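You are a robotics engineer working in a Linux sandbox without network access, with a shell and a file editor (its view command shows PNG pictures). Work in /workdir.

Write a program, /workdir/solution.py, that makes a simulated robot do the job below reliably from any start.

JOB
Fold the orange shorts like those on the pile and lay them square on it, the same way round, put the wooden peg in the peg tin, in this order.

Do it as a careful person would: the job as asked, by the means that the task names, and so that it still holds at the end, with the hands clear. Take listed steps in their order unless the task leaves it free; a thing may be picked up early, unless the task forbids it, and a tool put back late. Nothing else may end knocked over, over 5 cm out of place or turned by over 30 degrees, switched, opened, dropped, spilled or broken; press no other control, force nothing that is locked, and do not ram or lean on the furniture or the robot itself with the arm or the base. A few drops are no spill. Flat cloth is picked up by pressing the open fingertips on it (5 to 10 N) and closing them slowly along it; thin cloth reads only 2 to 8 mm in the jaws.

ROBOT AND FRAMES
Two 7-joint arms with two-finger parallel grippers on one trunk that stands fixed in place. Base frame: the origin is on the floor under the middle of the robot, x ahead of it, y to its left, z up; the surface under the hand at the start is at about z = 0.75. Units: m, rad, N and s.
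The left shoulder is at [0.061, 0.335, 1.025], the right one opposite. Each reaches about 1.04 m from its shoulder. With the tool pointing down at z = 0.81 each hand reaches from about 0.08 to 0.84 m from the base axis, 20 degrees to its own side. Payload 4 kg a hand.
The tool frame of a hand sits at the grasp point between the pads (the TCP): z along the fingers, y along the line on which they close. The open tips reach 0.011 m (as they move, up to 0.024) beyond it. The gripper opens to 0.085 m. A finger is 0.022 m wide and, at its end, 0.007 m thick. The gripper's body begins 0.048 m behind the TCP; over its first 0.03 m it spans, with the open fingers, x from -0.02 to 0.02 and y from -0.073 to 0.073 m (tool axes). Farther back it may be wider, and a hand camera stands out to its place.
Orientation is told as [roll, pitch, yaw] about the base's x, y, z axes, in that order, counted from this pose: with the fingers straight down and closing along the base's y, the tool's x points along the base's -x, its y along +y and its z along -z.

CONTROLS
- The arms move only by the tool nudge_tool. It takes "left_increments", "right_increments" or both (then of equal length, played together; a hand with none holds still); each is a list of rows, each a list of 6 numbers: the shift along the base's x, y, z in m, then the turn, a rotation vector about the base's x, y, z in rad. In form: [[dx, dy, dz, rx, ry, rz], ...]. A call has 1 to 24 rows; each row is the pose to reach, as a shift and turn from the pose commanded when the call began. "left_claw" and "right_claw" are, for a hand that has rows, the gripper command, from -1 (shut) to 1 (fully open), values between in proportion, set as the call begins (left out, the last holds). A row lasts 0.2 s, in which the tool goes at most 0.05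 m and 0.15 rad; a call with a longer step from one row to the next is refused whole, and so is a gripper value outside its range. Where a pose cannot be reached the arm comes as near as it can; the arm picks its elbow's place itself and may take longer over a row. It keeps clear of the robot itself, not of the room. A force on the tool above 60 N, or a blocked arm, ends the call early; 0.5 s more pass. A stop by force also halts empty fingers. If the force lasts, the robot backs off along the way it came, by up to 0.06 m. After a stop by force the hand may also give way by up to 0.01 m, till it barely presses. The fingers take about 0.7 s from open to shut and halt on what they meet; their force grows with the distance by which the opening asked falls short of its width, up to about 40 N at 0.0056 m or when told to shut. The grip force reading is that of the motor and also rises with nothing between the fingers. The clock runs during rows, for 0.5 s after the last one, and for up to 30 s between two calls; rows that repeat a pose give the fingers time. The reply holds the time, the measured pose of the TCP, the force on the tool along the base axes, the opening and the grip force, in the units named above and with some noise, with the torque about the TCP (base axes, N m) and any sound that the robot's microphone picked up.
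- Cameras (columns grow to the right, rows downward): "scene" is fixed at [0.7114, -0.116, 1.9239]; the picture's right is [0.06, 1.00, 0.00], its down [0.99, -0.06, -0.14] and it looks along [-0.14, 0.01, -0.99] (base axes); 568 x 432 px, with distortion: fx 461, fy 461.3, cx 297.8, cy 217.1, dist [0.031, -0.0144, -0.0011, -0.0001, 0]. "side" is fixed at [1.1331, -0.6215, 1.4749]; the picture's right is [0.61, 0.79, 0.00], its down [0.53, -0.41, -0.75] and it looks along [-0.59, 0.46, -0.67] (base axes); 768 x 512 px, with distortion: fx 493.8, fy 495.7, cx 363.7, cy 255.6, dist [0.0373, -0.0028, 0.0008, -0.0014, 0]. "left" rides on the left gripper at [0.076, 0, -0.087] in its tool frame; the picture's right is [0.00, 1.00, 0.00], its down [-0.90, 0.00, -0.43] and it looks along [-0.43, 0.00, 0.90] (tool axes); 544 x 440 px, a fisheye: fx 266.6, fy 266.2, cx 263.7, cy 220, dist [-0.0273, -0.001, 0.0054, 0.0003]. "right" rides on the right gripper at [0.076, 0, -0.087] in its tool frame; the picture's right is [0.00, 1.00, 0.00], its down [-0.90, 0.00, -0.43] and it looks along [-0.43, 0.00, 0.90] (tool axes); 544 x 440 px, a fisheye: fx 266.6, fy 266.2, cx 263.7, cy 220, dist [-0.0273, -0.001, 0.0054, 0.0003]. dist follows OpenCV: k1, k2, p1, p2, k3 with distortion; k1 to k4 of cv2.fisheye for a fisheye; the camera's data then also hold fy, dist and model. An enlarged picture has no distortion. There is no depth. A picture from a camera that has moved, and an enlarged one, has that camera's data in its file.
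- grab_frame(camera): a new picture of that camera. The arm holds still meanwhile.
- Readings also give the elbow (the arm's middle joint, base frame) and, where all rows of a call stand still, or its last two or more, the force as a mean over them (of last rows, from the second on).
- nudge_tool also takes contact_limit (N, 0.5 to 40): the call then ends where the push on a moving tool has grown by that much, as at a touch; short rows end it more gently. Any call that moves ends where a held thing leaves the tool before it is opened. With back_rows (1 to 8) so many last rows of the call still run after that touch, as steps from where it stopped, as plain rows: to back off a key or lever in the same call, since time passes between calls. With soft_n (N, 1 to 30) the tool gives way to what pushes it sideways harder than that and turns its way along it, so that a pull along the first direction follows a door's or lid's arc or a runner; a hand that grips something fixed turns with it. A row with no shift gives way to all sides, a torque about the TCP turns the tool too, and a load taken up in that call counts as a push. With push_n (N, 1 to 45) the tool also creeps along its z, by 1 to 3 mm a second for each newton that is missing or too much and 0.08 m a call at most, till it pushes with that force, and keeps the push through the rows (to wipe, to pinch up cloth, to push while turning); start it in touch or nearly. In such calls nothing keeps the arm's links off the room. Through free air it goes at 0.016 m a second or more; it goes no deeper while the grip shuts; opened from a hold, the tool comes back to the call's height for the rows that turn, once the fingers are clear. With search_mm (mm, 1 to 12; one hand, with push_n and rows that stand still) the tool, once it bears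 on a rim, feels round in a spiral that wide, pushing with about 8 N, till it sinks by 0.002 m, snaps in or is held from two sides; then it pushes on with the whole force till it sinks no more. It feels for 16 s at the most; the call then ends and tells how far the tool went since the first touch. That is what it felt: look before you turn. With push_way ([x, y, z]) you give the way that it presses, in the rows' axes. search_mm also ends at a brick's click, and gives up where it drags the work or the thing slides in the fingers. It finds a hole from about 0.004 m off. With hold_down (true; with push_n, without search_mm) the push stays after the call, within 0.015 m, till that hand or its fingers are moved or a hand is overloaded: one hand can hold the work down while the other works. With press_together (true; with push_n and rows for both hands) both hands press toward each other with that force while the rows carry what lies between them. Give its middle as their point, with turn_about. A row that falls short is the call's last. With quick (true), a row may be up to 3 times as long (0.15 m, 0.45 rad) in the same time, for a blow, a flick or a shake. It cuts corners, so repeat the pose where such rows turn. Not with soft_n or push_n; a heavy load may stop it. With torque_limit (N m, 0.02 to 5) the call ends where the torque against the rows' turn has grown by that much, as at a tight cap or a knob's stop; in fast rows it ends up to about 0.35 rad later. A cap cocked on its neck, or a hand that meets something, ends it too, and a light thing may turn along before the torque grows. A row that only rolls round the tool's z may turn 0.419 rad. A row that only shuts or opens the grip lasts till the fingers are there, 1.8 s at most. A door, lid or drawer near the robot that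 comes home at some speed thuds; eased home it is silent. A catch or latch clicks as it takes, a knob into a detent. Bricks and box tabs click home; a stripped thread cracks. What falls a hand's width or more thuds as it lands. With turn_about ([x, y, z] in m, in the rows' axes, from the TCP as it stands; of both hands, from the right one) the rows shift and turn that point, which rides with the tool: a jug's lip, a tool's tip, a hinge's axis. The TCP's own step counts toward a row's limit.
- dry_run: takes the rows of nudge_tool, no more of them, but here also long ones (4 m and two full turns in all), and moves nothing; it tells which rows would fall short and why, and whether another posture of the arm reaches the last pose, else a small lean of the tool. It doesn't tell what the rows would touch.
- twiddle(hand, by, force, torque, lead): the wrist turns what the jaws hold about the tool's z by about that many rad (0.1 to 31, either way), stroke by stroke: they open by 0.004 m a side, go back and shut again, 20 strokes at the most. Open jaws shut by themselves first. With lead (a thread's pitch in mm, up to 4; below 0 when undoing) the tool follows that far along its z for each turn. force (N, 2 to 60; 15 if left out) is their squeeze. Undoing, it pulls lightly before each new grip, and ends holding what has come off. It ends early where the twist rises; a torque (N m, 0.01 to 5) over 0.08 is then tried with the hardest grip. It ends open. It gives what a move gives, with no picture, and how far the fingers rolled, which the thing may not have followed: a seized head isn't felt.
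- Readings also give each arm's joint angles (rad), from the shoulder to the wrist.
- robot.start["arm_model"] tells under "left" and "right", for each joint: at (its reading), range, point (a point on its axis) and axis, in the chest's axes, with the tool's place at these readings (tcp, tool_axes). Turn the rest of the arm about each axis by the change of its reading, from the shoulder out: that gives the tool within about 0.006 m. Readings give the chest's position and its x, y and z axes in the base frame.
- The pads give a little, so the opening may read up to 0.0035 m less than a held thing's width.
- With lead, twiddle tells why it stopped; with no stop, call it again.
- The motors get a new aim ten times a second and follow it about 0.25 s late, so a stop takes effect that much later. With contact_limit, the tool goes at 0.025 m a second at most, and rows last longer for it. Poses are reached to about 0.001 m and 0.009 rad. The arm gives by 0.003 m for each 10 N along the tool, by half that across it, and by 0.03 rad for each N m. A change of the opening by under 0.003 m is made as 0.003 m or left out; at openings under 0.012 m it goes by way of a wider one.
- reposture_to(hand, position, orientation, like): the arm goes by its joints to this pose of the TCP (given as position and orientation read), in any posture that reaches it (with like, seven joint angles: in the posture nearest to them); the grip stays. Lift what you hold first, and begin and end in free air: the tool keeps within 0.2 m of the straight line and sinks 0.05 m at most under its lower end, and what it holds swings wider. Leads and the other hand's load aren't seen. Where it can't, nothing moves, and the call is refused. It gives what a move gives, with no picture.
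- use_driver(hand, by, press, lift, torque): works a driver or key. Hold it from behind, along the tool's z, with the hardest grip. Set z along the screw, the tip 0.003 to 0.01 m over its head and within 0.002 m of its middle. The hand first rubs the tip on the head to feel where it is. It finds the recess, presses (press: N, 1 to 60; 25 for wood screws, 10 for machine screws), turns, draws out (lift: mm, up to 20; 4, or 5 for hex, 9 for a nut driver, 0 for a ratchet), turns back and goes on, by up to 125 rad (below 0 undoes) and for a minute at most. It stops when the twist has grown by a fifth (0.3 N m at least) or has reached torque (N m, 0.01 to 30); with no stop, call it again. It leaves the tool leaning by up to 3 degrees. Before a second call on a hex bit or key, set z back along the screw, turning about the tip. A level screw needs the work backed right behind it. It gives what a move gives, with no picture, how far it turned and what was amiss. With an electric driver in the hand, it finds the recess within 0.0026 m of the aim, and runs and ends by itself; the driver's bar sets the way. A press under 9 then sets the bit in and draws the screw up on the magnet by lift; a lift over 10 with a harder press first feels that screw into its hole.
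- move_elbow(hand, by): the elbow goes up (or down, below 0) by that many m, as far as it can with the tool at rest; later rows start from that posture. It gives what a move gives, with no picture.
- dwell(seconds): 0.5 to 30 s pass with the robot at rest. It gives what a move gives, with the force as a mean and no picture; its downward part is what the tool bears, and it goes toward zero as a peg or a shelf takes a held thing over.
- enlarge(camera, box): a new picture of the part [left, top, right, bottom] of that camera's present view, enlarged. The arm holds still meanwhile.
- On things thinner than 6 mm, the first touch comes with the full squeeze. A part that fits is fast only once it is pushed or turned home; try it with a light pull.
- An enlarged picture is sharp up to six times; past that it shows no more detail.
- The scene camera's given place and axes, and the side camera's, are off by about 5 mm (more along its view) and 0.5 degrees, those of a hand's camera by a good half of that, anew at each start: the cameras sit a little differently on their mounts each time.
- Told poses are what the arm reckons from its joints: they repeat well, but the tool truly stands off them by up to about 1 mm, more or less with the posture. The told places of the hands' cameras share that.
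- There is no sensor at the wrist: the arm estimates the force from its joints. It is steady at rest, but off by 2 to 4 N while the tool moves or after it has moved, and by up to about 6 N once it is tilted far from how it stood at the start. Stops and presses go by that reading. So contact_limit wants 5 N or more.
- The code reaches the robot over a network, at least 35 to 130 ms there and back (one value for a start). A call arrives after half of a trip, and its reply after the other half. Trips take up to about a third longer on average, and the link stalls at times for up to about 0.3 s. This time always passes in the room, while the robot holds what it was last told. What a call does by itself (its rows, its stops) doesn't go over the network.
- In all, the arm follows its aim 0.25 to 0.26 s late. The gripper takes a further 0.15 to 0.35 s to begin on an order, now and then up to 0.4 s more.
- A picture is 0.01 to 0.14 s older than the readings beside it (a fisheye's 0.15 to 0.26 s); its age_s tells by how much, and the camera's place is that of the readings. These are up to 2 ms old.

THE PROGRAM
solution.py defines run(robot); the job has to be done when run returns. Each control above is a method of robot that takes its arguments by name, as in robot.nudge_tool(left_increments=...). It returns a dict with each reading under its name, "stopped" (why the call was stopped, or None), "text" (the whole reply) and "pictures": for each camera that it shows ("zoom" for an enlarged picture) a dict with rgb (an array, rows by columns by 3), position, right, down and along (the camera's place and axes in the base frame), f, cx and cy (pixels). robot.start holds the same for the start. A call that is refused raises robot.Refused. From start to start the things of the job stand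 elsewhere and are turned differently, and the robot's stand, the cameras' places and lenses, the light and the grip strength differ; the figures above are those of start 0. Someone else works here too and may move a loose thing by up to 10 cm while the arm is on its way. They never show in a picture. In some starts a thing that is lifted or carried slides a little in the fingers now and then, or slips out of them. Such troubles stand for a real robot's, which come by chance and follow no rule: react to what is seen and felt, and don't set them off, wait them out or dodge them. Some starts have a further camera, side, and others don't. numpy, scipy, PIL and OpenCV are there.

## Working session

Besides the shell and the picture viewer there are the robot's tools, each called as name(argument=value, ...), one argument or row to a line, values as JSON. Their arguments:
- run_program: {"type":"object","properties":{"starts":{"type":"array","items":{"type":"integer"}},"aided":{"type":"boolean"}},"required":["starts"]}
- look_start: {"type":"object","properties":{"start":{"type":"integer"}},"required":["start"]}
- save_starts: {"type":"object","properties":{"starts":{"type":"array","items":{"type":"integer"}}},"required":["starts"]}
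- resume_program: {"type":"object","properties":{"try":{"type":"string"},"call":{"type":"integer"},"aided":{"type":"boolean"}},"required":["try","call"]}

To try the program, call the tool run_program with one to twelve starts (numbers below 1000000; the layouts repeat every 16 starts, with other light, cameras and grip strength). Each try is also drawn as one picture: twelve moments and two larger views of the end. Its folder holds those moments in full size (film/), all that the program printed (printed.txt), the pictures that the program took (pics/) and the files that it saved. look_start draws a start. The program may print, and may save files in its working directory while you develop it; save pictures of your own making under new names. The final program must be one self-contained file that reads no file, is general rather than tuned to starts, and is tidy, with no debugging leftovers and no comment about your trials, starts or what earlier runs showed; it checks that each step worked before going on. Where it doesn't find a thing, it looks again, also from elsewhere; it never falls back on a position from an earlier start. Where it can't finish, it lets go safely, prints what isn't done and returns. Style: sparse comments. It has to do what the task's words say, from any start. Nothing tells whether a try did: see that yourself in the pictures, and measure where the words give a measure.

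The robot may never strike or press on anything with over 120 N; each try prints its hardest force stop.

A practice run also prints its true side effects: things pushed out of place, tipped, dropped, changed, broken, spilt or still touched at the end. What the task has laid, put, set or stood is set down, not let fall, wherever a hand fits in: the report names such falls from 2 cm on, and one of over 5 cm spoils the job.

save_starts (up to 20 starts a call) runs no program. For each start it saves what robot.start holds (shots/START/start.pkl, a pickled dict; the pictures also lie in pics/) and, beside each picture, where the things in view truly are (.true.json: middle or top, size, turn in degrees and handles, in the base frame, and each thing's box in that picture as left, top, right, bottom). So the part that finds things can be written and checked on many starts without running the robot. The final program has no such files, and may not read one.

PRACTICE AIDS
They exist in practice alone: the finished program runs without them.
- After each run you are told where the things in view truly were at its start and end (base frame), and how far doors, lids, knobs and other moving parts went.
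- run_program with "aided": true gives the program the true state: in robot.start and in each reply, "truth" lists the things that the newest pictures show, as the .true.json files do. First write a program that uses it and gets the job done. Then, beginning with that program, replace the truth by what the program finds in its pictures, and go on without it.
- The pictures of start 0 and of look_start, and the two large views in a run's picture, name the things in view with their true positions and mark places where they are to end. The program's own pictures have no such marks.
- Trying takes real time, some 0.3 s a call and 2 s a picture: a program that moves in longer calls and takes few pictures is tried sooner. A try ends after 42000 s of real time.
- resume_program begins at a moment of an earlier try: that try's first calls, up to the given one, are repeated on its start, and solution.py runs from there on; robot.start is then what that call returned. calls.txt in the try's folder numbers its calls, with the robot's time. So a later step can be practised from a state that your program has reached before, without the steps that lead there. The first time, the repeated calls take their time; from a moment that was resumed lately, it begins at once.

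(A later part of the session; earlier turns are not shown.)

View /tmp/m0.png

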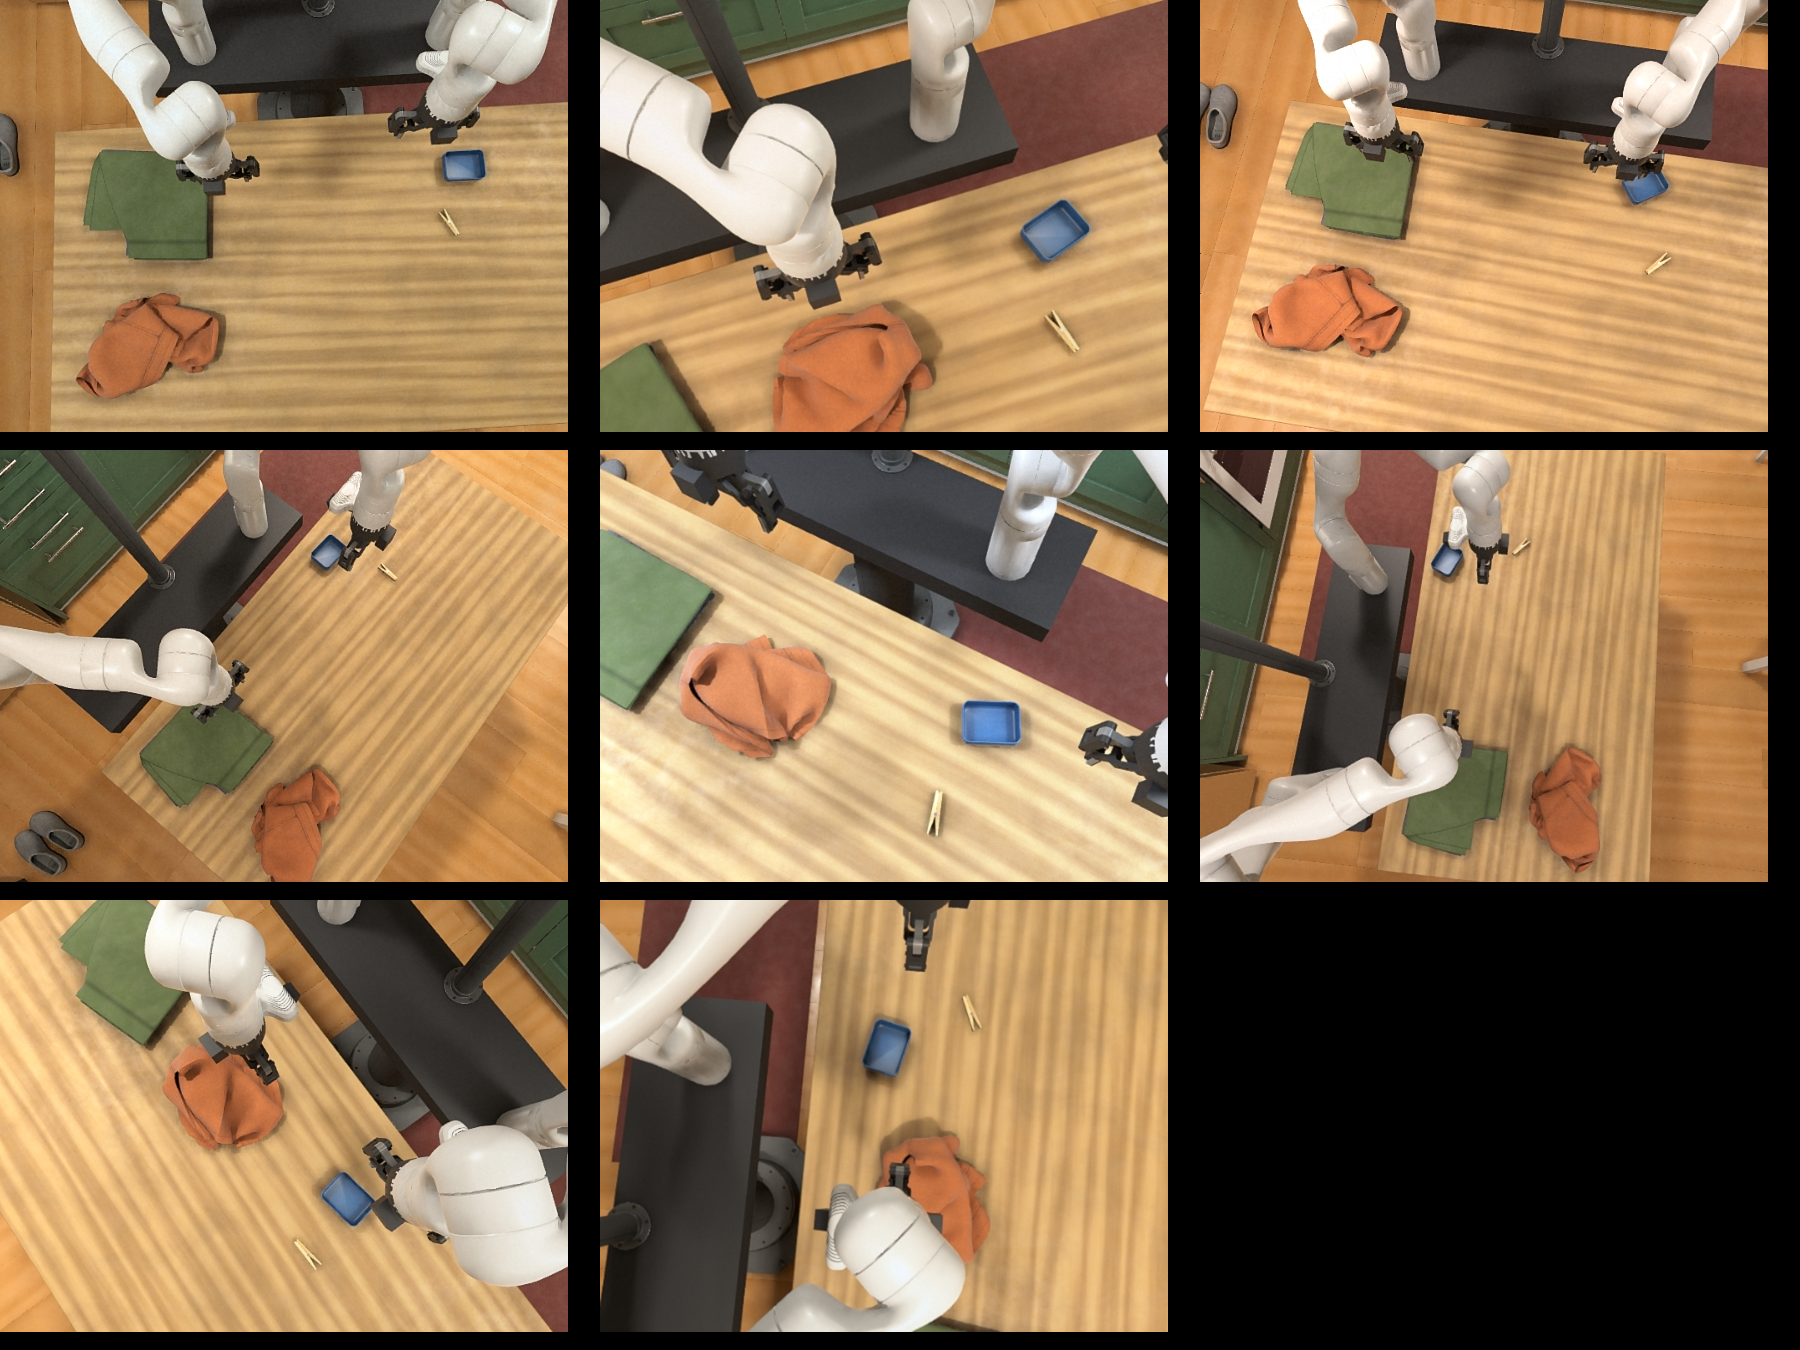

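View /tmp/m1.png

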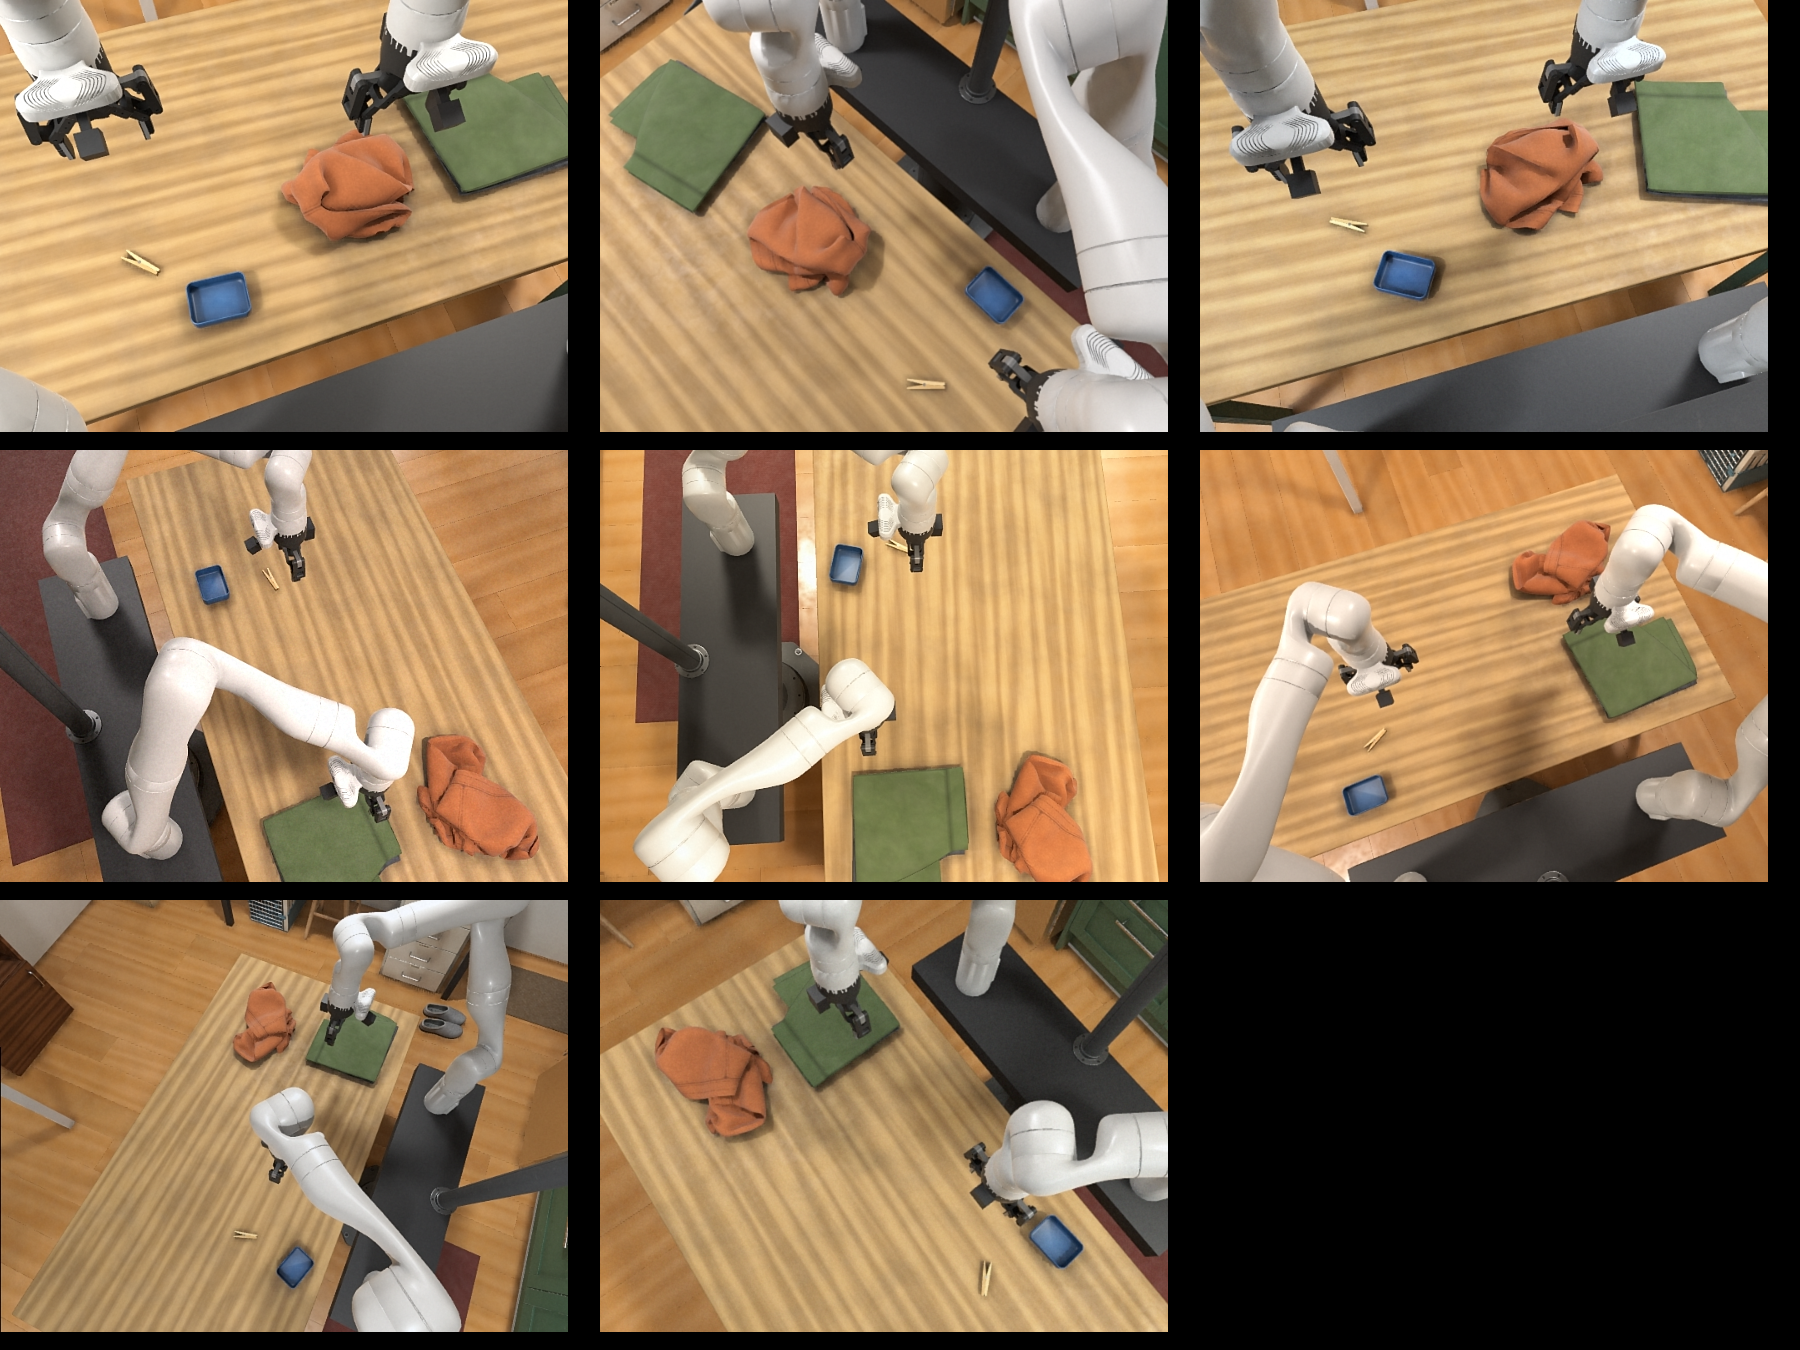

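```bash
cd /workdir; python3 -c "
import json,glob,pickle
for i in range(16):
    s=pickle.load(open(f'shots/{i}/start.pkl','rb'))
    print('==',i,list(s['pictures']),s['left_position'],s['right_position'],s['chest position'], s['pictures']['scene']['position'],s['pictures']['scene']['f'])
    seen={}
    for f in glob.glob(f'shots/{i}/pics/*.true.json'):
        for t in json.load(open(f))['things']:
            t.pop('box',None)
            seen[json.dumps(t)]=1
    for k in sorted(seen): print('  ',k)
"; python3 -c "
import sys,importlib.metadata as m
print([(d.name,d.version) for d in m.distributions()])"
```

```text
== 0 ['scene', 'right', 'left', 'side'] [0.4363, 0.145, 1.094] [0.4891, -0.2371, 1.0408] [0.0001, -0.0001, 1.0248] [ 0.7114 -0.116   1.9239] 461.0
   {"name": "folded shorts", "centre": [0.463, -0.481, 0.758], "size": [0.317, 0.278, 0.016], "yaw": -95.0, "tilt": 0, "foot_top_z": [0.747, 0.768]}
   {"name": "folded shorts", "centre": [0.483, -0.472, 0.774], "size": [0.317, 0.278, 0.016], "yaw": -93.0, "tilt": 0, "foot_top_z": [0.766, 0.782]}
   {"name": "orange walking shorts", "centre": [0.82, -0.479, 0.778], "corners": [[0.929, -0.594, 0.782], [0.872, -0.32, 0.774], [0.768, -0.307, 0.792], [0.778, -0.581, 0.767]], "top_z": 0.838, "own_corners": [[0.859, -0.497, 0.751], [0.842, -0.406, 0.751], [0.854, -0.391, 0.794], [0.89, -0.514, 0.76]], "lies_open": 0.22, "neck": [0.82, -0.395, 0.801]}
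   {"name": "peg tin", "centre": [0.43, 0.338, 0.765], "size": [0.1, 0.075, 0.03], "yaw": 90.0, "tilt": 0, "foot_top_z": [0.75, 0.78]}
   {"name": "peg tin", "top": [0.43, 0.338, 0.754], "size": [0.094, 0.069], "yaw": 90.0}
   {"name": "wooden peg", "centre": [0.573, 0.29, 0.755], "size": [0.072, 0.018, 0.01], "yaw": 28.0, "tilt": 0, "foot_top_z": [0.75, 0.76]}
== 1 ['scene', 'right', 'left', 'side'] [0.3742, 0.5426, 1.0807] [0.3715, 0.0603, 0.9915] [0.0, -0.0001, 1.0248] [0.5735 0.0987 1.6882] 566.6
   {"name": "orange walking shorts", "centre": [0.473, 0.053, 0.782], "corners": [[0.56, -0.065, 0.76], [0.514, 0.166, 0.753], [0.378, 0.126, 0.792], [0.389, -0.045, 0.758]], "top_z": 0.859, "own_corners": [[0.418, 0.074, 0.751], [0.435, -0.055, 0.751], [0.553, -0.067, 0.752], [0.569, 0.084, 0.753]], "lies_open": 0.18, "neck": [0.498, -0.024, 0.752]}
   {"name": "peg tin", "centre": [0.344, 0.449, 0.765], "size": [0.1, 0.075, 0.03], "yaw": -73.0, "tilt": 0, "foot_top_z": [0.75, 0.78]}
   {"name": "peg tin", "top": [0.344, 0.449, 0.754], "size": [0.094, 0.069], "yaw": -73.0}
   {"name": "wooden peg", "centre": [0.506, 0.394, 0.755], "size": [0.072, 0.018, 0.01], "yaw": 15.0, "tilt": 0, "foot_top_z": [0.75, 0.76]}
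== 2 ['scene', 'right', 'left', 'side'] [0.4266, 0.1724, 1.0862] [0.4632, -0.2836, 1.0959] [0.0, 0.0, 1.0248] [ 0.8934 -0.0047  2.2017] 597.5
   {"name": "folded shorts", "centre": [0.404, -0.466, 0.758], "size": [0.317, 0.278, 0.016], "yaw": -91.0, "tilt": 0, "foot_top_z": [0.747, 0.768]}
   {"name": "folded shorts", "centre": [0.422, -0.451, 0.774], "size": [0.317, 0.278, 0.016], "yaw": -89.0, "tilt": 0, "foot_top_z": [0.766, 0.782]}
   {"name": "orange walking shorts", "centre": [0.754, -0.431, 0.778], "corners": [[0.845, -0.56, 0.781], [0.818, -0.273, 0.777], [0.727, -0.254, 0.792], [0.697, -0.526, 0.767]], "top_z": 0.838, "own_corners": [[0.79, -0.455, 0.751], [0.785, -0.362, 0.751], [0.8, -0.349, 0.794], [0.818, -0.476, 0.76]], "lies_open": 0.22, "neck": [0.766, -0.349, 0.801]}
   {"name": "peg tin", "centre": [0.323, 0.295, 0.765], "size": [0.1, 0.075, 0.03], "yaw": -57.0, "tilt": 0, "foot_top_z": [0.75, 0.78]}
   {"name": "peg tin", "top": [0.323, 0.295, 0.754], "size": [0.094, 0.069], "yaw": -57.0}
   {"name": "wooden peg", "centre": [0.521, 0.345, 0.755], "size": [0.072, 0.018, 0.01], "yaw": -44.0, "tilt": 0, "foot_top_z": [0.75, 0.76]}
== 3 ['scene', 'right', 'left', 'side'] [0.4657, 0.2803, 1.1078] [0.4329, -0.1562, 1.0673] [-0.0002, 0.0003, 1.0251] [ 0.6115 -0.1454  1.8926] 375.3
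   {"name": "folded shorts", "centre": [0.404, -0.345, 0.758], "size": [0.317, 0.278, 0.016], "yaw": -93.0, "tilt": 0, "foot_top_z": [0.747, 0.768]}
   {"name": "folded shorts", "centre": [0.424, -0.332, 0.774], "size": [0.317, 0.278, 0.016], "yaw": -90.0, "tilt": 0, "foot_top_z": [0.766, 0.782]}
   {"name": "orange walking shorts", "centre": [0.755, -0.339, 0.778], "corners": [[0.865, -0.452, 0.782], [0.793, -0.172, 0.777], [0.7, -0.168, 0.792], [0.714, -0.441, 0.767]], "top_z": 0.839, "own_corners": [[0.794, -0.356, 0.751], [0.775, -0.265, 0.751], [0.787, -0.25, 0.794], [0.825, -0.373, 0.76]], "lies_open": 0.22, "neck": [0.753, -0.255, 0.801]}
   {"name": "peg tin", "centre": [0.322, 0.396, 0.765], "size": [0.1, 0.075, 0.03], "yaw": -94.0, "tilt": 0, "foot_top_z": [0.75, 0.78]}
   {"name": "peg tin", "top": [0.322, 0.396, 0.754], "size": [0.094, 0.069], "yaw": -94.0}
   {"name": "wooden peg", "centre": [0.512, 0.465, 0.755], "size": [0.072, 0.018, 0.01], "yaw": -6.0, "tilt": 0, "foot_top_z": [0.75, 0.76]}
== 4 ['scene', 'right', 'left', 'side'] [0.4545, 0.5997, 1.0605] [0.3761, 0.0081, 1.0908] [0.0001, -0.0, 1.0249] [0.6681 0.4075 1.7023] 538.4
   {"name": "orange walking shorts", "centre": [0.537, 0.026, 0.782], "corners": [[0.632, -0.046, 0.792], [0.621, 0.125, 0.758], [0.45, 0.144, 0.76], [0.496, -0.087, 0.753]], "top_z": 0.859, "own_corners": [[0.592, 0.006, 0.751], [0.575, 0.135, 0.751], [0.457, 0.147, 0.752], [0.441, -0.004, 0.753]], "lies_open": 0.18, "neck": [0.512, 0.103, 0.752]}
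   {"name": "peg tin", "centre": [0.39, 0.439, 0.765], "size": [0.1, 0.075, 0.03], "yaw": -64.0, "tilt": 0, "foot_top_z": [0.75, 0.78]}
   {"name": "peg tin", "top": [0.39, 0.439, 0.754], "size": [0.094, 0.069], "yaw": -64.0}
   {"name": "wooden peg", "centre": [0.572, 0.423, 0.755], "size": [0.072, 0.018, 0.01], "yaw": -163.0, "tilt": 0, "foot_top_z": [0.75, 0.76]}
== 5 ['scene', 'right', 'left', 'side'] [0.4552, 0.2964, 1.0457] [0.4312, -0.1609, 1.0954] [0.0, 0.0001, 1.0249] [ 0.5309 -0.1235  1.9241] 366.2
   {"name": "folded shorts", "centre": [0.409, -0.345, 0.758], "size": [0.317, 0.278, 0.016], "yaw": -94.0, "tilt": 0, "foot_top_z": [0.747, 0.768]}
   {"name": "folded shorts", "centre": [0.428, -0.333, 0.774], "size": [0.317, 0.278, 0.016], "yaw": -91.0, "tilt": 0, "foot_top_z": [0.766, 0.782]}
   {"name": "orange walking shorts", "centre": [0.757, -0.33, 0.778], "corners": [[0.844, -0.188, 0.774], [0.746, -0.151, 0.792], [0.692, -0.42, 0.767], [0.836, -0.467, 0.781]], "top_z": 0.838, "own_corners": [[0.79, -0.357, 0.751], [0.794, -0.264, 0.751], [0.81, -0.252, 0.794], [0.816, -0.381, 0.76]], "lies_open": 0.22, "neck": [0.776, -0.249, 0.801]}
   {"name": "peg tin", "centre": [0.299, 0.424, 0.765], "size": [0.1, 0.075, 0.03], "yaw": -113.0, "tilt": 0, "foot_top_z": [0.75, 0.78]}
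   {"name": "peg tin", "top": [0.299, 0.424, 0.754], "size": [0.094, 0.069], "yaw": -113.0}
   {"name": "wooden peg", "centre": [0.541, 0.503, 0.755], "size": [0.072, 0.018, 0.01], "yaw": -130.0, "tilt": 0, "foot_top_z": [0.75, 0.76]}
== 6 ['scene', 'right', 'left', 'side'] [0.4035, 0.2205, 1.1022] [0.452, -0.0838, 1.0336] [-0.0001, -0.0, 1.0247] [0.4952 0.1235 1.7257] 442.7
   {"name": "orange walking shorts", "centre": [0.537, -0.124, 0.782], "corners": [[0.632, -0.196, 0.792], [0.621, -0.025, 0.758], [0.45, -0.006, 0.76], [0.496, -0.237, 0.753]], "top_z": 0.859, "own_corners": [[0.592, -0.144, 0.751], [0.575, -0.015, 0.751], [0.457, -0.003, 0.752], [0.441, -0.154, 0.753]], "lies_open": 0.18, "neck": [0.512, -0.047, 0.752]}
   {"name": "peg tin", "centre": [0.45, 0.227, 0.765], "size": [0.1, 0.075, 0.03], "yaw": -80.0, "tilt": 0, "foot_top_z": [0.75, 0.78]}
   {"name": "peg tin", "top": [0.45, 0.227, 0.754], "size": [0.094, 0.069], "yaw": -80.0}
   {"name": "wooden peg", "centre": [0.587, 0.269, 0.755], "size": [0.072, 0.018, 0.01], "yaw": -84.0, "tilt": 0, "foot_top_z": [0.75, 0.76]}
== 7 ['scene', 'right', 'left', 'side'] [0.4531, 0.4554, 1.1199] [0.4527, 0.0798, 1.0335] [-0.0, 0.0002, 1.0249] [0.441  0.1411 1.7382] 501.1
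   {"name": "orange walking shorts", "centre": [0.523, 0.103, 0.782], "corners": [[0.61, -0.015, 0.76], [0.564, 0.216, 0.753], [0.428, 0.176, 0.792], [0.439, 0.005, 0.758]], "top_z": 0.859, "own_corners": [[0.468, 0.124, 0.751], [0.485, -0.005, 0.751], [0.603, -0.017, 0.752], [0.619, 0.134, 0.753]], "lies_open": 0.18, "neck": [0.548, 0.026, 0.752]}
   {"name": "peg tin", "centre": [0.415, 0.381, 0.765], "size": [0.1, 0.075, 0.03], "yaw": -104.0, "tilt": 0, "foot_top_z": [0.75, 0.78]}
   {"name": "peg tin", "top": [0.415, 0.381, 0.754], "size": [0.094, 0.069], "yaw": -104.0}
   {"name": "wooden peg", "centre": [0.578, 0.468, 0.755], "size": [0.072, 0.018, 0.01], "yaw": 113.0, "tilt": 0, "foot_top_z": [0.75, 0.76]}
== 8 ['scene', 'right', 'left', 'side'] [0.4538, 0.2991, 1.1059] [0.373, -0.0481, 1.107] [0.0001, -0.0, 1.0248] [0.0074 0.2078 1.6674] 555.3
   {"name": "orange walking shorts", "centre": [0.473, -0.047, 0.782], "corners": [[0.56, -0.165, 0.76], [0.514, 0.066, 0.753], [0.378, 0.026, 0.792], [0.389, -0.145, 0.758]], "top_z": 0.859, "own_corners": [[0.418, -0.026, 0.751], [0.435, -0.155, 0.751], [0.553, -0.167, 0.752], [0.569, -0.016, 0.753]], "lies_open": 0.18, "neck": [0.498, -0.124, 0.752]}
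   {"name": "peg tin", "centre": [0.337, 0.234, 0.765], "size": [0.1, 0.075, 0.03], "yaw": -95.0, "tilt": 0, "foot_top_z": [0.75, 0.78]}
   {"name": "peg tin", "top": [0.337, 0.234, 0.754], "size": [0.094, 0.069], "yaw": -95.0}
   {"name": "wooden peg", "centre": [0.449, 0.346, 0.755], "size": [0.072, 0.018, 0.01], "yaw": -137.0, "tilt": 0, "foot_top_z": [0.75, 0.76]}
== 9 ['scene', 'right', 'left', 'side'] [0.4409, 0.4459, 1.0709] [0.3752, -0.0252, 1.0397] [0.0, 0.0, 1.0247] [0.5219 0.296  1.6877] 457.3
   {"name": "orange walking shorts", "centre": [0.473, 0.003, 0.782], "corners": [[0.56, -0.115, 0.76], [0.514, 0.116, 0.753], [0.378, 0.076, 0.792], [0.389, -0.095, 0.758]], "top_z": 0.859, "own_corners": [[0.418, 0.024, 0.751], [0.435, -0.105, 0.751], [0.553, -0.117, 0.752], [0.569, 0.034, 0.753]], "lies_open": 0.18, "neck": [0.498, -0.074, 0.752]}
   {"name": "peg tin", "centre": [0.301, 0.343, 0.765], "size": [0.1, 0.075, 0.03], "yaw": -91.0, "tilt": 0, "foot_top_z": [0.75, 0.78]}
   {"name": "peg tin", "top": [0.301, 0.343, 0.754], "size": [0.094, 0.069], "yaw": -91.0}
   {"name": "wooden peg", "centre": [0.519, 0.359, 0.755], "size": [0.072, 0.018, 0.01], "yaw": 131.0, "tilt": 0, "foot_top_z": [0.75, 0.76]}
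== 10 ['scene', 'right', 'left', 'side'] [0.3958, 0.2334, 1.1207] [0.4375, -0.1413, 1.0652] [-0.0, -0.0001, 1.0248] [0.0374 0.1133 1.6802] 513.7
   {"name": "folded shorts", "centre": [0.471, -0.492, 0.774], "size": [0.317, 0.278, 0.016], "yaw": -106.0, "tilt": 0, "foot_top_z": [0.766, 0.782]}
   {"name": "orange walking shorts", "centre": [0.487, -0.123, 0.782], "corners": [[0.582, -0.196, 0.792], [0.571, -0.025, 0.758], [0.4, -0.005, 0.76], [0.446, -0.236, 0.753]], "top_z": 0.859, "own_corners": [[0.542, -0.144, 0.751], [0.525, -0.015, 0.751], [0.407, -0.003, 0.752], [0.391, -0.154, 0.753]], "lies_open": 0.18, "neck": [0.462, -0.046, 0.752]}
   {"name": "peg tin", "centre": [0.346, 0.193, 0.765], "size": [0.1, 0.075, 0.03], "yaw": -119.0, "tilt": 0, "foot_top_z": [0.75, 0.78]}
   {"name": "peg tin", "top": [0.346, 0.193, 0.754], "size": [0.094, 0.069], "yaw": -119.0}
   {"name": "wooden peg", "centre": [0.48, 0.279, 0.755], "size": [0.072, 0.018, 0.01], "yaw": 61.0, "tilt": 0, "foot_top_z": [0.75, 0.76]}
== 11 ['scene', 'right', 'left', 'side'] [0.531, 0.1165, 1.0226] [0.4984, -0.4228, 1.0122] [-0.0, 0.0001, 1.0248] [ 0.281  -0.6077  2.1764] 597.5
   {"name": "folded shorts", "centre": [0.414, -0.533, 0.758], "size": [0.317, 0.278, 0.016], "yaw": -89.0, "tilt": 0, "foot_top_z": [0.747, 0.768]}
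   {"name": "folded shorts", "centre": [0.432, -0.52, 0.774], "size": [0.317, 0.278, 0.016], "yaw": -86.0, "tilt": 0, "foot_top_z": [0.766, 0.782]}
   {"name": "orange walking shorts", "centre": [0.764, -0.509, 0.778], "corners": [[0.864, -0.632, 0.781], [0.828, -0.355, 0.774], [0.726, -0.334, 0.792], [0.715, -0.608, 0.767]], "top_z": 0.838, "own_corners": [[0.802, -0.53, 0.751], [0.791, -0.438, 0.751], [0.805, -0.424, 0.794], [0.831, -0.55, 0.76]], "lies_open": 0.22, "neck": [0.771, -0.426, 0.801]}
   {"name": "peg tin", "centre": [0.362, 0.274, 0.765], "size": [0.1, 0.075, 0.03], "yaw": 89.0, "tilt": 0, "foot_top_z": [0.75, 0.78]}
   {"name": "peg tin", "top": [0.362, 0.274, 0.754], "size": [0.094, 0.069], "yaw": 89.0}
   {"name": "wooden peg", "centre": [0.521, 0.243, 0.755], "size": [0.072, 0.018, 0.01], "yaw": -81.0, "tilt": 0, "foot_top_z": [0.75, 0.76]}
== 12 ['scene', 'right', 'left', 'side'] [0.5188, 0.1619, 1.0322] [0.4052, -0.2175, 1.0883] [-0.0001, 0.0, 1.025] [ 0.4447 -0.3652  2.2532] 597.5
   {"name": "folded shorts", "centre": [0.464, -0.481, 0.758], "size": [0.317, 0.278, 0.016], "yaw": -92.0, "tilt": 0, "foot_top_z": [0.747, 0.768]}
   {"name": "folded shorts", "centre": [0.483, -0.467, 0.774], "size": [0.317, 0.278, 0.016], "yaw": -89.0, "tilt": 0, "foot_top_z": [0.766, 0.782]}
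   {"name": "orange walking shorts", "centre": [0.797, -0.472, 0.778], "corners": [[0.882, -0.606, 0.781], [0.869, -0.317, 0.777], [0.779, -0.294, 0.791], [0.736, -0.565, 0.767]], "top_z": 0.838, "own_corners": [[0.832, -0.498, 0.751], [0.832, -0.405, 0.751], [0.847, -0.392, 0.794], [0.859, -0.52, 0.76]], "lies_open": 0.22, "neck": [0.813, -0.39, 0.801]}
   {"name": "peg tin", "centre": [0.353, 0.233, 0.765], "size": [0.1, 0.075, 0.03], "yaw": -104.0, "tilt": 0, "foot_top_z": [0.75, 0.78]}
   {"name": "peg tin", "top": [0.353, 0.233, 0.754], "size": [0.094, 0.069], "yaw": -104.0}
   {"name": "wooden peg", "centre": [0.495, 0.282, 0.755], "size": [0.072, 0.018, 0.01], "yaw": -28.0, "tilt": 0, "foot_top_z": [0.75, 0.76]}
== 13 ['scene', 'right', 'left', 'side'] [0.5096, 0.1888, 1.0489] [0.469, -0.2743, 1.041] [0.0002, -0.0001, 1.0249] [0.2061 0.0639 1.8967] 421.8
   {"name": "folded shorts", "centre": [0.412, -0.45, 0.758], "size": [0.317, 0.278, 0.016], "yaw": -87.0, "tilt": 0, "foot_top_z": [0.747, 0.768]}
   {"name": "folded shorts", "centre": [0.429, -0.438, 0.774], "size": [0.317, 0.278, 0.016], "yaw": -85.0, "tilt": 0, "foot_top_z": [0.766, 0.782]}
   {"name": "orange walking shorts", "centre": [0.753, -0.376, 0.778], "corners": [[0.851, -0.5, 0.782], [0.808, -0.214, 0.777], [0.717, -0.2, 0.792], [0.703, -0.474, 0.767]], "top_z": 0.839, "own_corners": [[0.791, -0.398, 0.751], [0.781, -0.305, 0.751], [0.795, -0.291, 0.794], [0.82, -0.418, 0.76]], "lies_open": 0.22, "neck": [0.761, -0.293, 0.801]}
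   {"name": "peg tin", "centre": [0.316, 0.369, 0.765], "size": [0.1, 0.075, 0.03], "yaw": -88.0, "tilt": 0, "foot_top_z": [0.75, 0.78]}
   {"name": "peg tin", "top": [0.316, 0.369, 0.754], "size": [0.094, 0.069], "yaw": -88.0}
   {"name": "wooden peg", "centre": [0.446, 0.311, 0.755], "size": [0.072, 0.018, 0.01], "yaw": -61.0, "tilt": 0, "foot_top_z": [0.75, 0.76]}
== 14 ['scene', 'right', 'left', 'side'] [0.4395, 0.1353, 1.0514] [0.4659, -0.28, 1.0246] [-0.0002, -0.0001, 1.0248] [0.345  0.3002 1.8751] 335.9
   {"name": "folded shorts", "centre": [0.412, -0.461, 0.758], "size": [0.317, 0.278, 0.016], "yaw": -91.0, "tilt": 0, "foot_top_z": [0.747, 0.768]}
   {"name": "folded shorts", "centre": [0.431, -0.447, 0.774], "size": [0.317, 0.278, 0.016], "yaw": -88.0, "tilt": 0, "foot_top_z": [0.766, 0.782]}
   {"name": "orange walking shorts", "centre": [0.759, -0.374, 0.778], "corners": [[0.853, -0.501, 0.781], [0.829, -0.223, 0.774], [0.727, -0.197, 0.792], [0.705, -0.471, 0.767]], "top_z": 0.839, "own_corners": [[0.796, -0.397, 0.751], [0.789, -0.304, 0.751], [0.803, -0.291, 0.794], [0.824, -0.418, 0.76]], "lies_open": 0.22, "neck": [0.769, -0.291, 0.801]}
   {"name": "peg tin", "centre": [0.312, 0.376, 0.765], "size": [0.1, 0.075, 0.03], "yaw": -109.0, "tilt": 0, "foot_top_z": [0.75, 0.78]}
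   {"name": "peg tin", "top": [0.312, 0.376, 0.754], "size": [0.094, 0.069], "yaw": -109.0}
   {"name": "wooden peg", "centre": [0.491, 0.356, 0.755], "size": [0.072, 0.018, 0.01], "yaw": -163.0, "tilt": 0, "foot_top_z": [0.75, 0.76]}
== 15 ['scene', 'right', 'left', 'side'] [0.4404, 0.1316, 1.0423] [0.4604, -0.2892, 1.0537] [0.0, 0.0001, 1.0246] [0.652  0.1444 1.889 ] 495.7
   {"name": "folded shorts", "centre": [0.418, -0.489, 0.758], "size": [0.317, 0.278, 0.016], "yaw": -91.0, "tilt": 0, "foot_top_z": [0.747, 0.768]}
   {"name": "folded shorts", "centre": [0.437, -0.475, 0.774], "size": [0.317, 0.278, 0.016], "yaw": -88.0, "tilt": 0, "foot_top_z": [0.766, 0.782]}
   {"name": "orange walking shorts", "centre": [0.735, -0.488, 0.778], "corners": [[0.829, -0.615, 0.781], [0.806, -0.337, 0.774], [0.704, -0.311, 0.792], [0.681, -0.585, 0.767]], "top_z": 0.838, "own_corners": [[0.772, -0.511, 0.751], [0.765, -0.418, 0.751], [0.779, -0.405, 0.794], [0.8, -0.532, 0.76]], "lies_open": 0.22, "neck": [0.745, -0.405, 0.801]}
   {"name": "peg tin", "centre": [0.335, 0.301, 0.765], "size": [0.1, 0.075, 0.03], "yaw": -85.0, "tilt": 0, "foot_top_z": [0.75, 0.78]}
   {"name": "peg tin", "top": [0.335, 0.301, 0.754], "size": [0.094, 0.069], "yaw": -85.0}
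   {"name": "wooden peg", "centre": [0.507, 0.272, 0.755], "size": [0.072, 0.018, 0.01], "yaw": 44.0, "tilt": 0, "foot_top_z": [0.75, 0.76]}
[('opencv-python-headless', '4.12.0.88'), ('PyOpenGL', '3.1.10'), ('scipy', '1.16.1'), ('pillow', '12.3.0'), ('fsspec', '2024.12.0'), ('numpy', '2.3.5'), ('absl-py', '2.2.2'), ('glfw', '2.10.0'), ('mujoco', '3.10.0'), ('etils', '1.12.0'), ('typing_extensions', '4.15.0'), ('importlib_resources', '6.4.4'), ('zipp', '3.21.0')]
```

look_start(
  start=9,
)

```text
clock: 0.0
left_position: [0.4409, 0.4459, 1.0709]
left_orientation: [0.0, 0.0, -0.002]
left_ft_force: [0.0, 0.0, 0.0]
left_ft_torque: [0.0, 0.0, 0.0]
left_gripper_width: 0.0853
left_grip_force: 0.1
left_joint angles: [0.658, 0.492, 1.499, 1.566, -0.49, 1.541, -2.292]
left_elbow: [0.229, 0.214, 1.3929]
right_position: [0.3752, -0.0252, 1.0397]
right_orientation: [0.0, 0.0, 0.0]
right_ft_force: [0.0, 0.0, 0.0]
right_ft_torque: [0.0, 0.0, 0.0]
right_gripper_width: 0.0853
right_grip_force: 0.0
right_joint angles: [0.689, 0.326, -0.105, 1.487, 0.035, 1.33, 2.344]
right_elbow: [0.1671, -0.249, 1.4239]
chest position: [0.0, 0.0, 1.0247]
chest axes: [[1.0, -0.0002, 0.0], [0.0002, 1.0, 0.0], [0.0, 0.0, 1.0]]
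pictures: runs/002_start9/pics/000_scene.png, runs/002_start9/pics/000_right.png, runs/002_start9/pics/000_left.png, runs/002_start9/pics/000_side.png
```

```bash
cd /workdir; python3 -c "
from PIL import Image
import pickle
for cam in ['side','right']:
  ims=[Image.fromarray(pickle.load(open(f'shots/{i}/start.pkl','rb'))['pictures'][cam]['rgb']) for i in range(16)]
  W=Image.new('RGB',(500*4,400*4))
  for j,im in enumerate(ims):
    im.thumbnail((500,400)); W.paste(im,((j%4)*500,(j//4)*400))
  W.save(f'/tmp/m_{cam}.png')
"
```

```text
(no output)
```

View /workdir/runs/002_start9/pics/000_scene.png

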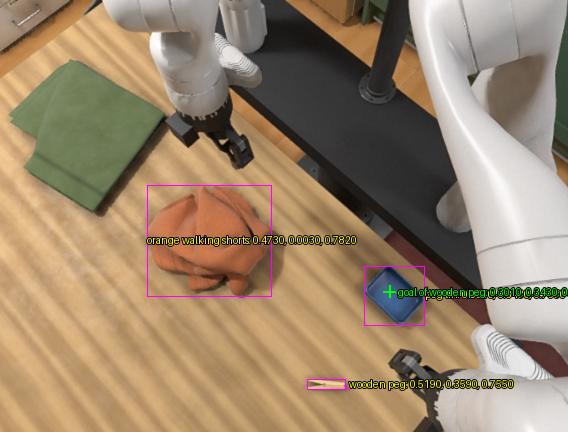

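View /tmp/m_side.png

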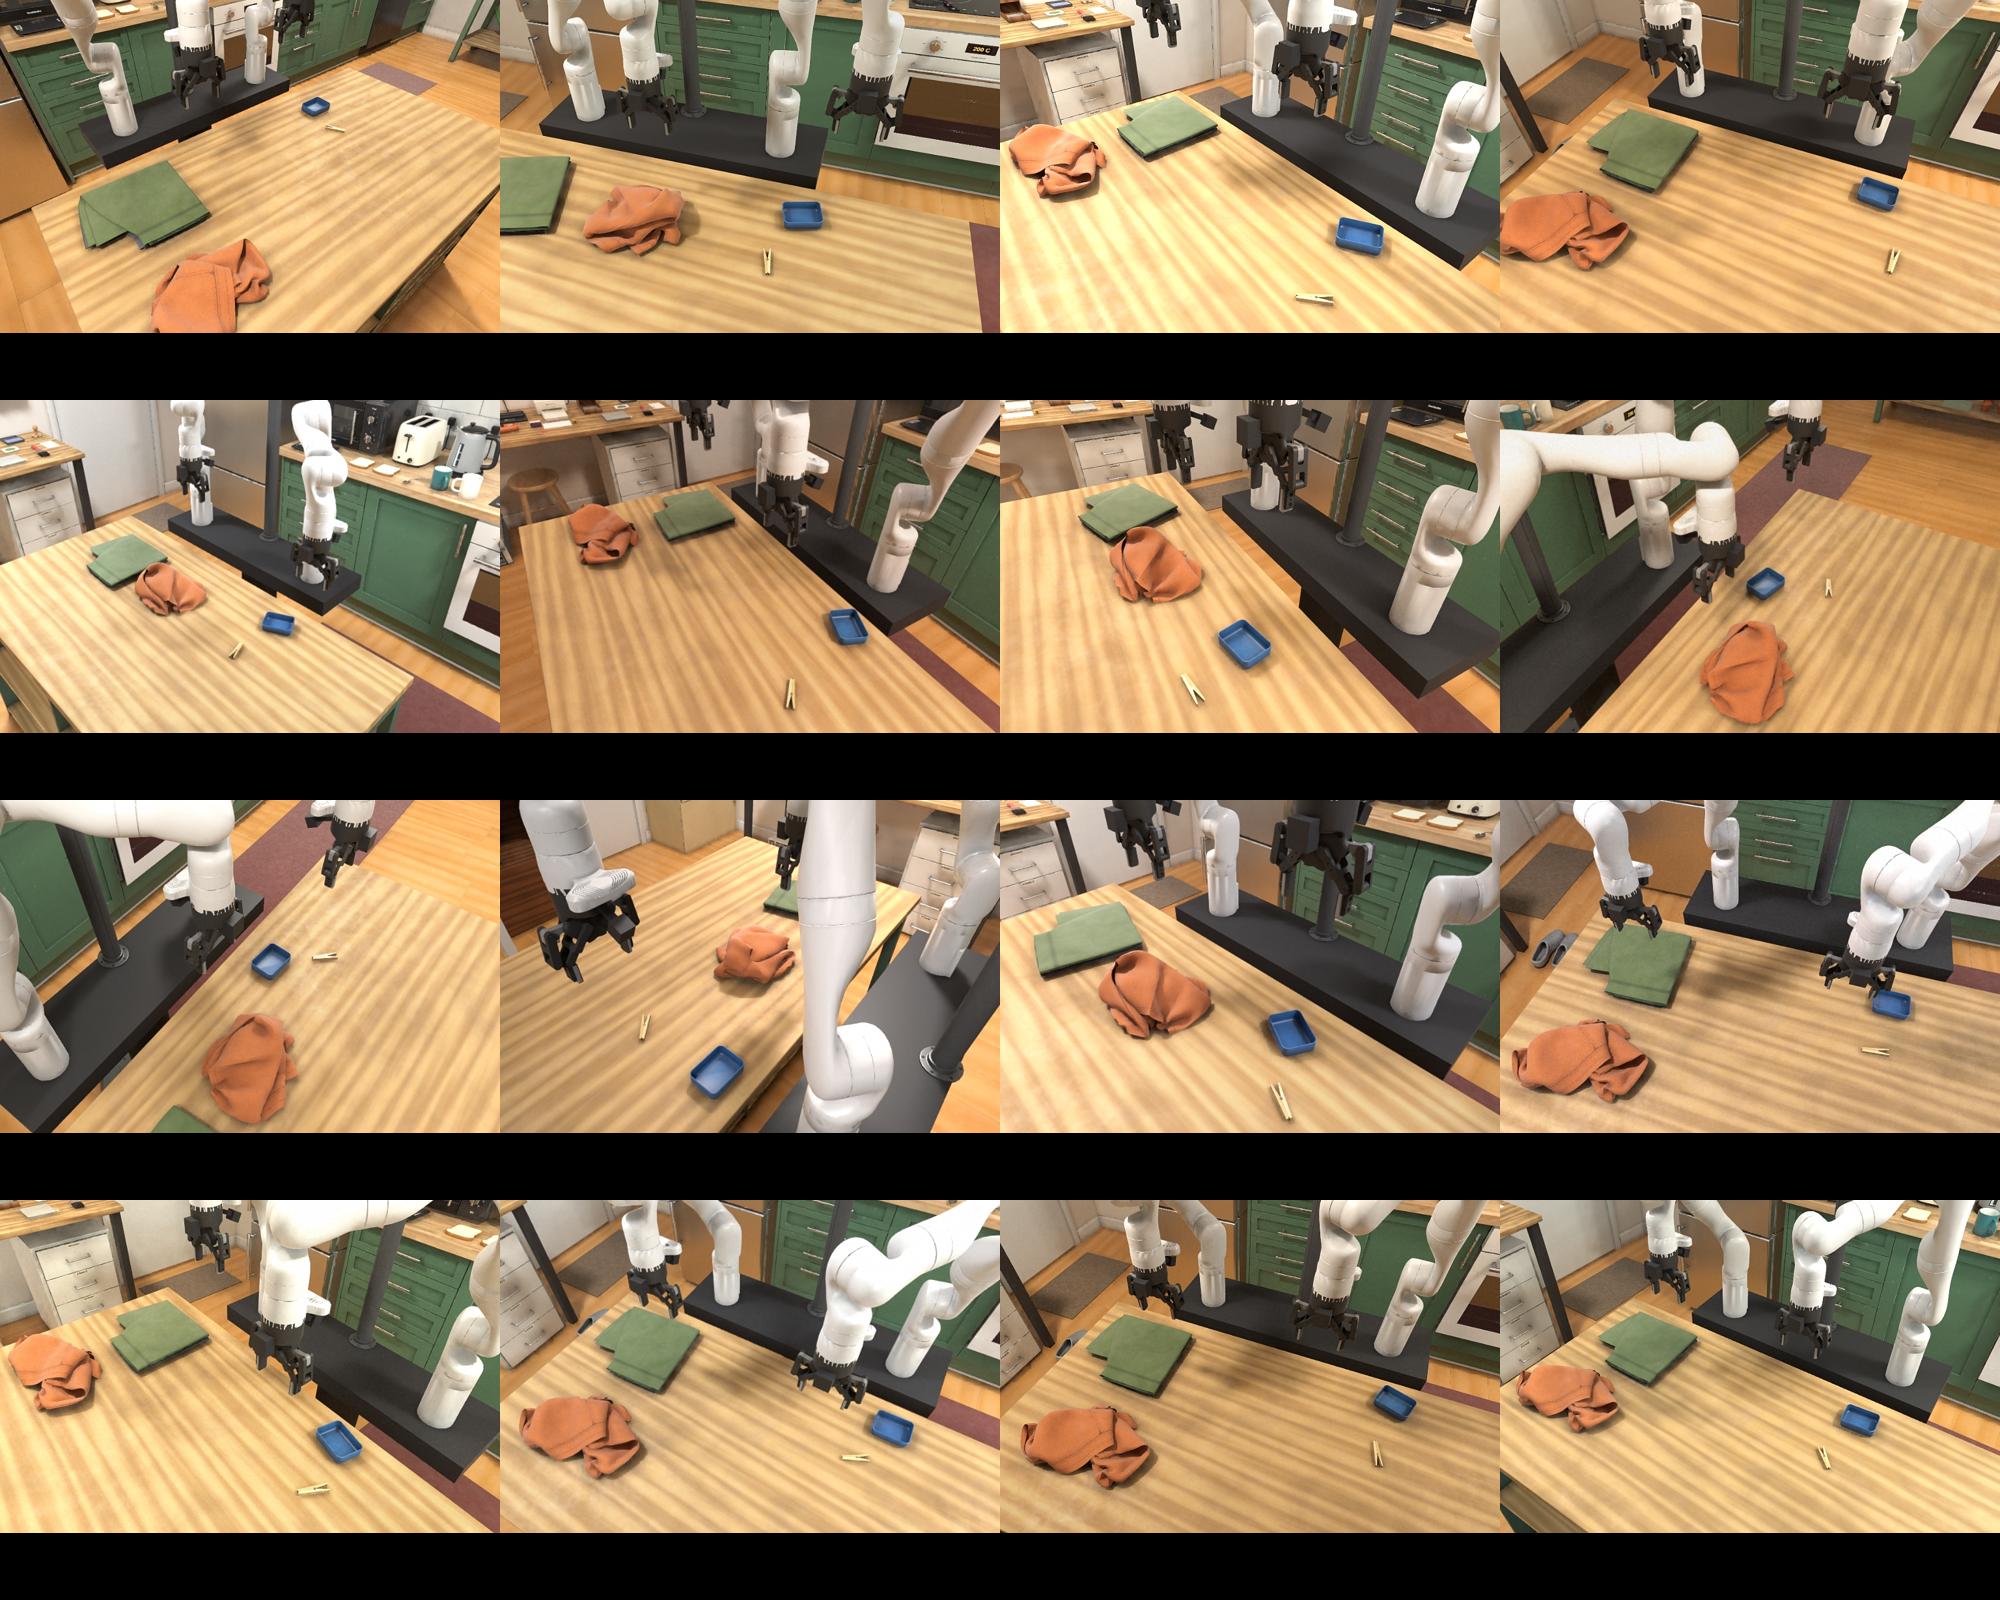

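```bash
mkdir -p /workdir/dev && cd /workdir && cat > dev/base.py <<'EOF'
import time
import numpy as np
import cv2
from scipy.spatial.transform import Rotation as Rot

DOWN = np.diag([-1.0, 1.0, -1.0])
HANDS = ("left", "right")


def rz(a):
    return Rot.from_rotvec([0, 0, a]).as_matrix()


def rotv(v):
    return Rot.from_rotvec(v).as_matrix()


class Rig:
    def __init__(self, robot):
        self.robot = robot
        self.last = robot.start
        self.pos = {h: np.array(robot.start[h + "_position"], float) for h in HANDS}
        self.rot = {h: self.read_rot(h) for h in HANDS}

    def read_rot(self, h):
        return Rot.from_euler("xyz", self.last[h + "_orientation"]).as_matrix() @ DOWN

    def sync(self, h):
        self.pos[h] = np.array(self.last[h + "_position"], float)
        self.rot[h] = self.read_rot(h)

    def play(self, paths, claws=None, **kw):
        n = len(next(iter(paths.values())))
        for i in range(0, n, 24):
            args = dict(kw)
            for h, path in paths.items():
                args[h + "_increments"] = [
                    [float(v) for v in np.r_[p - self.pos[h], Rot.from_matrix(r @ self.rot[h].T).as_rotvec()]]
                    for p, r in path[i:i + 24]]
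                if claws and h in claws and i == 0:
                    args[h + "_claw"] = float(claws[h])
            t = time.time()
            self.last = self.robot.nudge_tool(**args)
            print("nudge", n, "real %.1f" % (time.time() - t), "clock", self.last["clock"], self.last["stopped"], list(self.last["pictures"]))
            for h, path in paths.items():
                self.pos[h], self.rot[h] = path[i:i + 24][-1]
                if self.last["stopped"]:
                    self.sync(h)
            if self.last["stopped"]:
                break
        return self.last

    def move(self, goals, speed=0.045, claws=None, hold=0, **kw):
        n = 1
        g = {}
        for h, (p, r) in goals.items():
            p = self.pos[h] if p is None else np.array(p, float)
            r = self.rot[h] if r is None else r
            w = Rot.from_matrix(r @ self.rot[h].T).as_rotvec()
            g[h] = p, w
            n = max(n, int(np.ceil(np.linalg.norm(p - self.pos[h]) / speed)), int(np.ceil(np.linalg.norm(w) / 0.14)))
        ts = [(i + 1) / n for i in range(n)] + [1.0] * hold
        return self.play({h: [(self.pos[h] + t * (p - self.pos[h]), rotv(t * w) @ self.rot[h]) for t in ts]
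                          for h, (p, w) in g.items()}, claws, **kw)
EOF
cat dev/base.py > solution.py; cat >> solution.py <<'EOF'

def run(robot):
    import os, sys
    print(os.getcwd(), os.listdir('.'), sys.version)
    g = Rig(robot)
    tilt = rotv([0, 0.445, 0]) @ DOWN
    r = g.move({"right": ([0.46, -0.49, 1.0], tilt)})
    print(r["text"])
    for cam in ("right", "scene"):
        t = time.time(); r = robot.grab_frame(camera=cam); print(cam, time.time() - t, r["clock"])
    t = time.time(); r = robot.enlarge(camera="right", box=[100, 40, 440, 380]); print("zoom", time.time() - t, r["clock"], r["text"])
    print({k: (v if k != "rgb" else v.shape) for k, v in r["pictures"]["zoom"].items()})
    r = g.move({"right": ([0.78, -0.48, 1.0], DOWN)})
    r = robot.grab_frame(camera="right")
    r = robot.enlarge(camera="right", box=[100, 40, 440, 380])
    r = g.move({"right": ([0.80, -0.48, 0.80], DOWN)})
    r = g.move({"right": ([0.80, -0.48, 0.765], DOWN)}, contact_limit=8)
    print(r["text"])
    r = g.move({"right": (None, None)}, hold=4, claws={"right": -1})
    print(r["text"])
    r = g.move({"right": ([0.7, -0.4, 1.1], DOWN)})
    r = g.move({"right": ([0.6, -0.1, 1.35], DOWN), "left": ([0.45, 0.4, 1.1], rotv([-1.1,0,0])@rz(-np.pi/2) @ DOWN)})
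    print(r["text"])
    for cam in ("left", "scene", "side"):
        r = robot.grab_frame(camera=cam)
    print(r.get("truth"))
EOF
```

```text
(no output)
```

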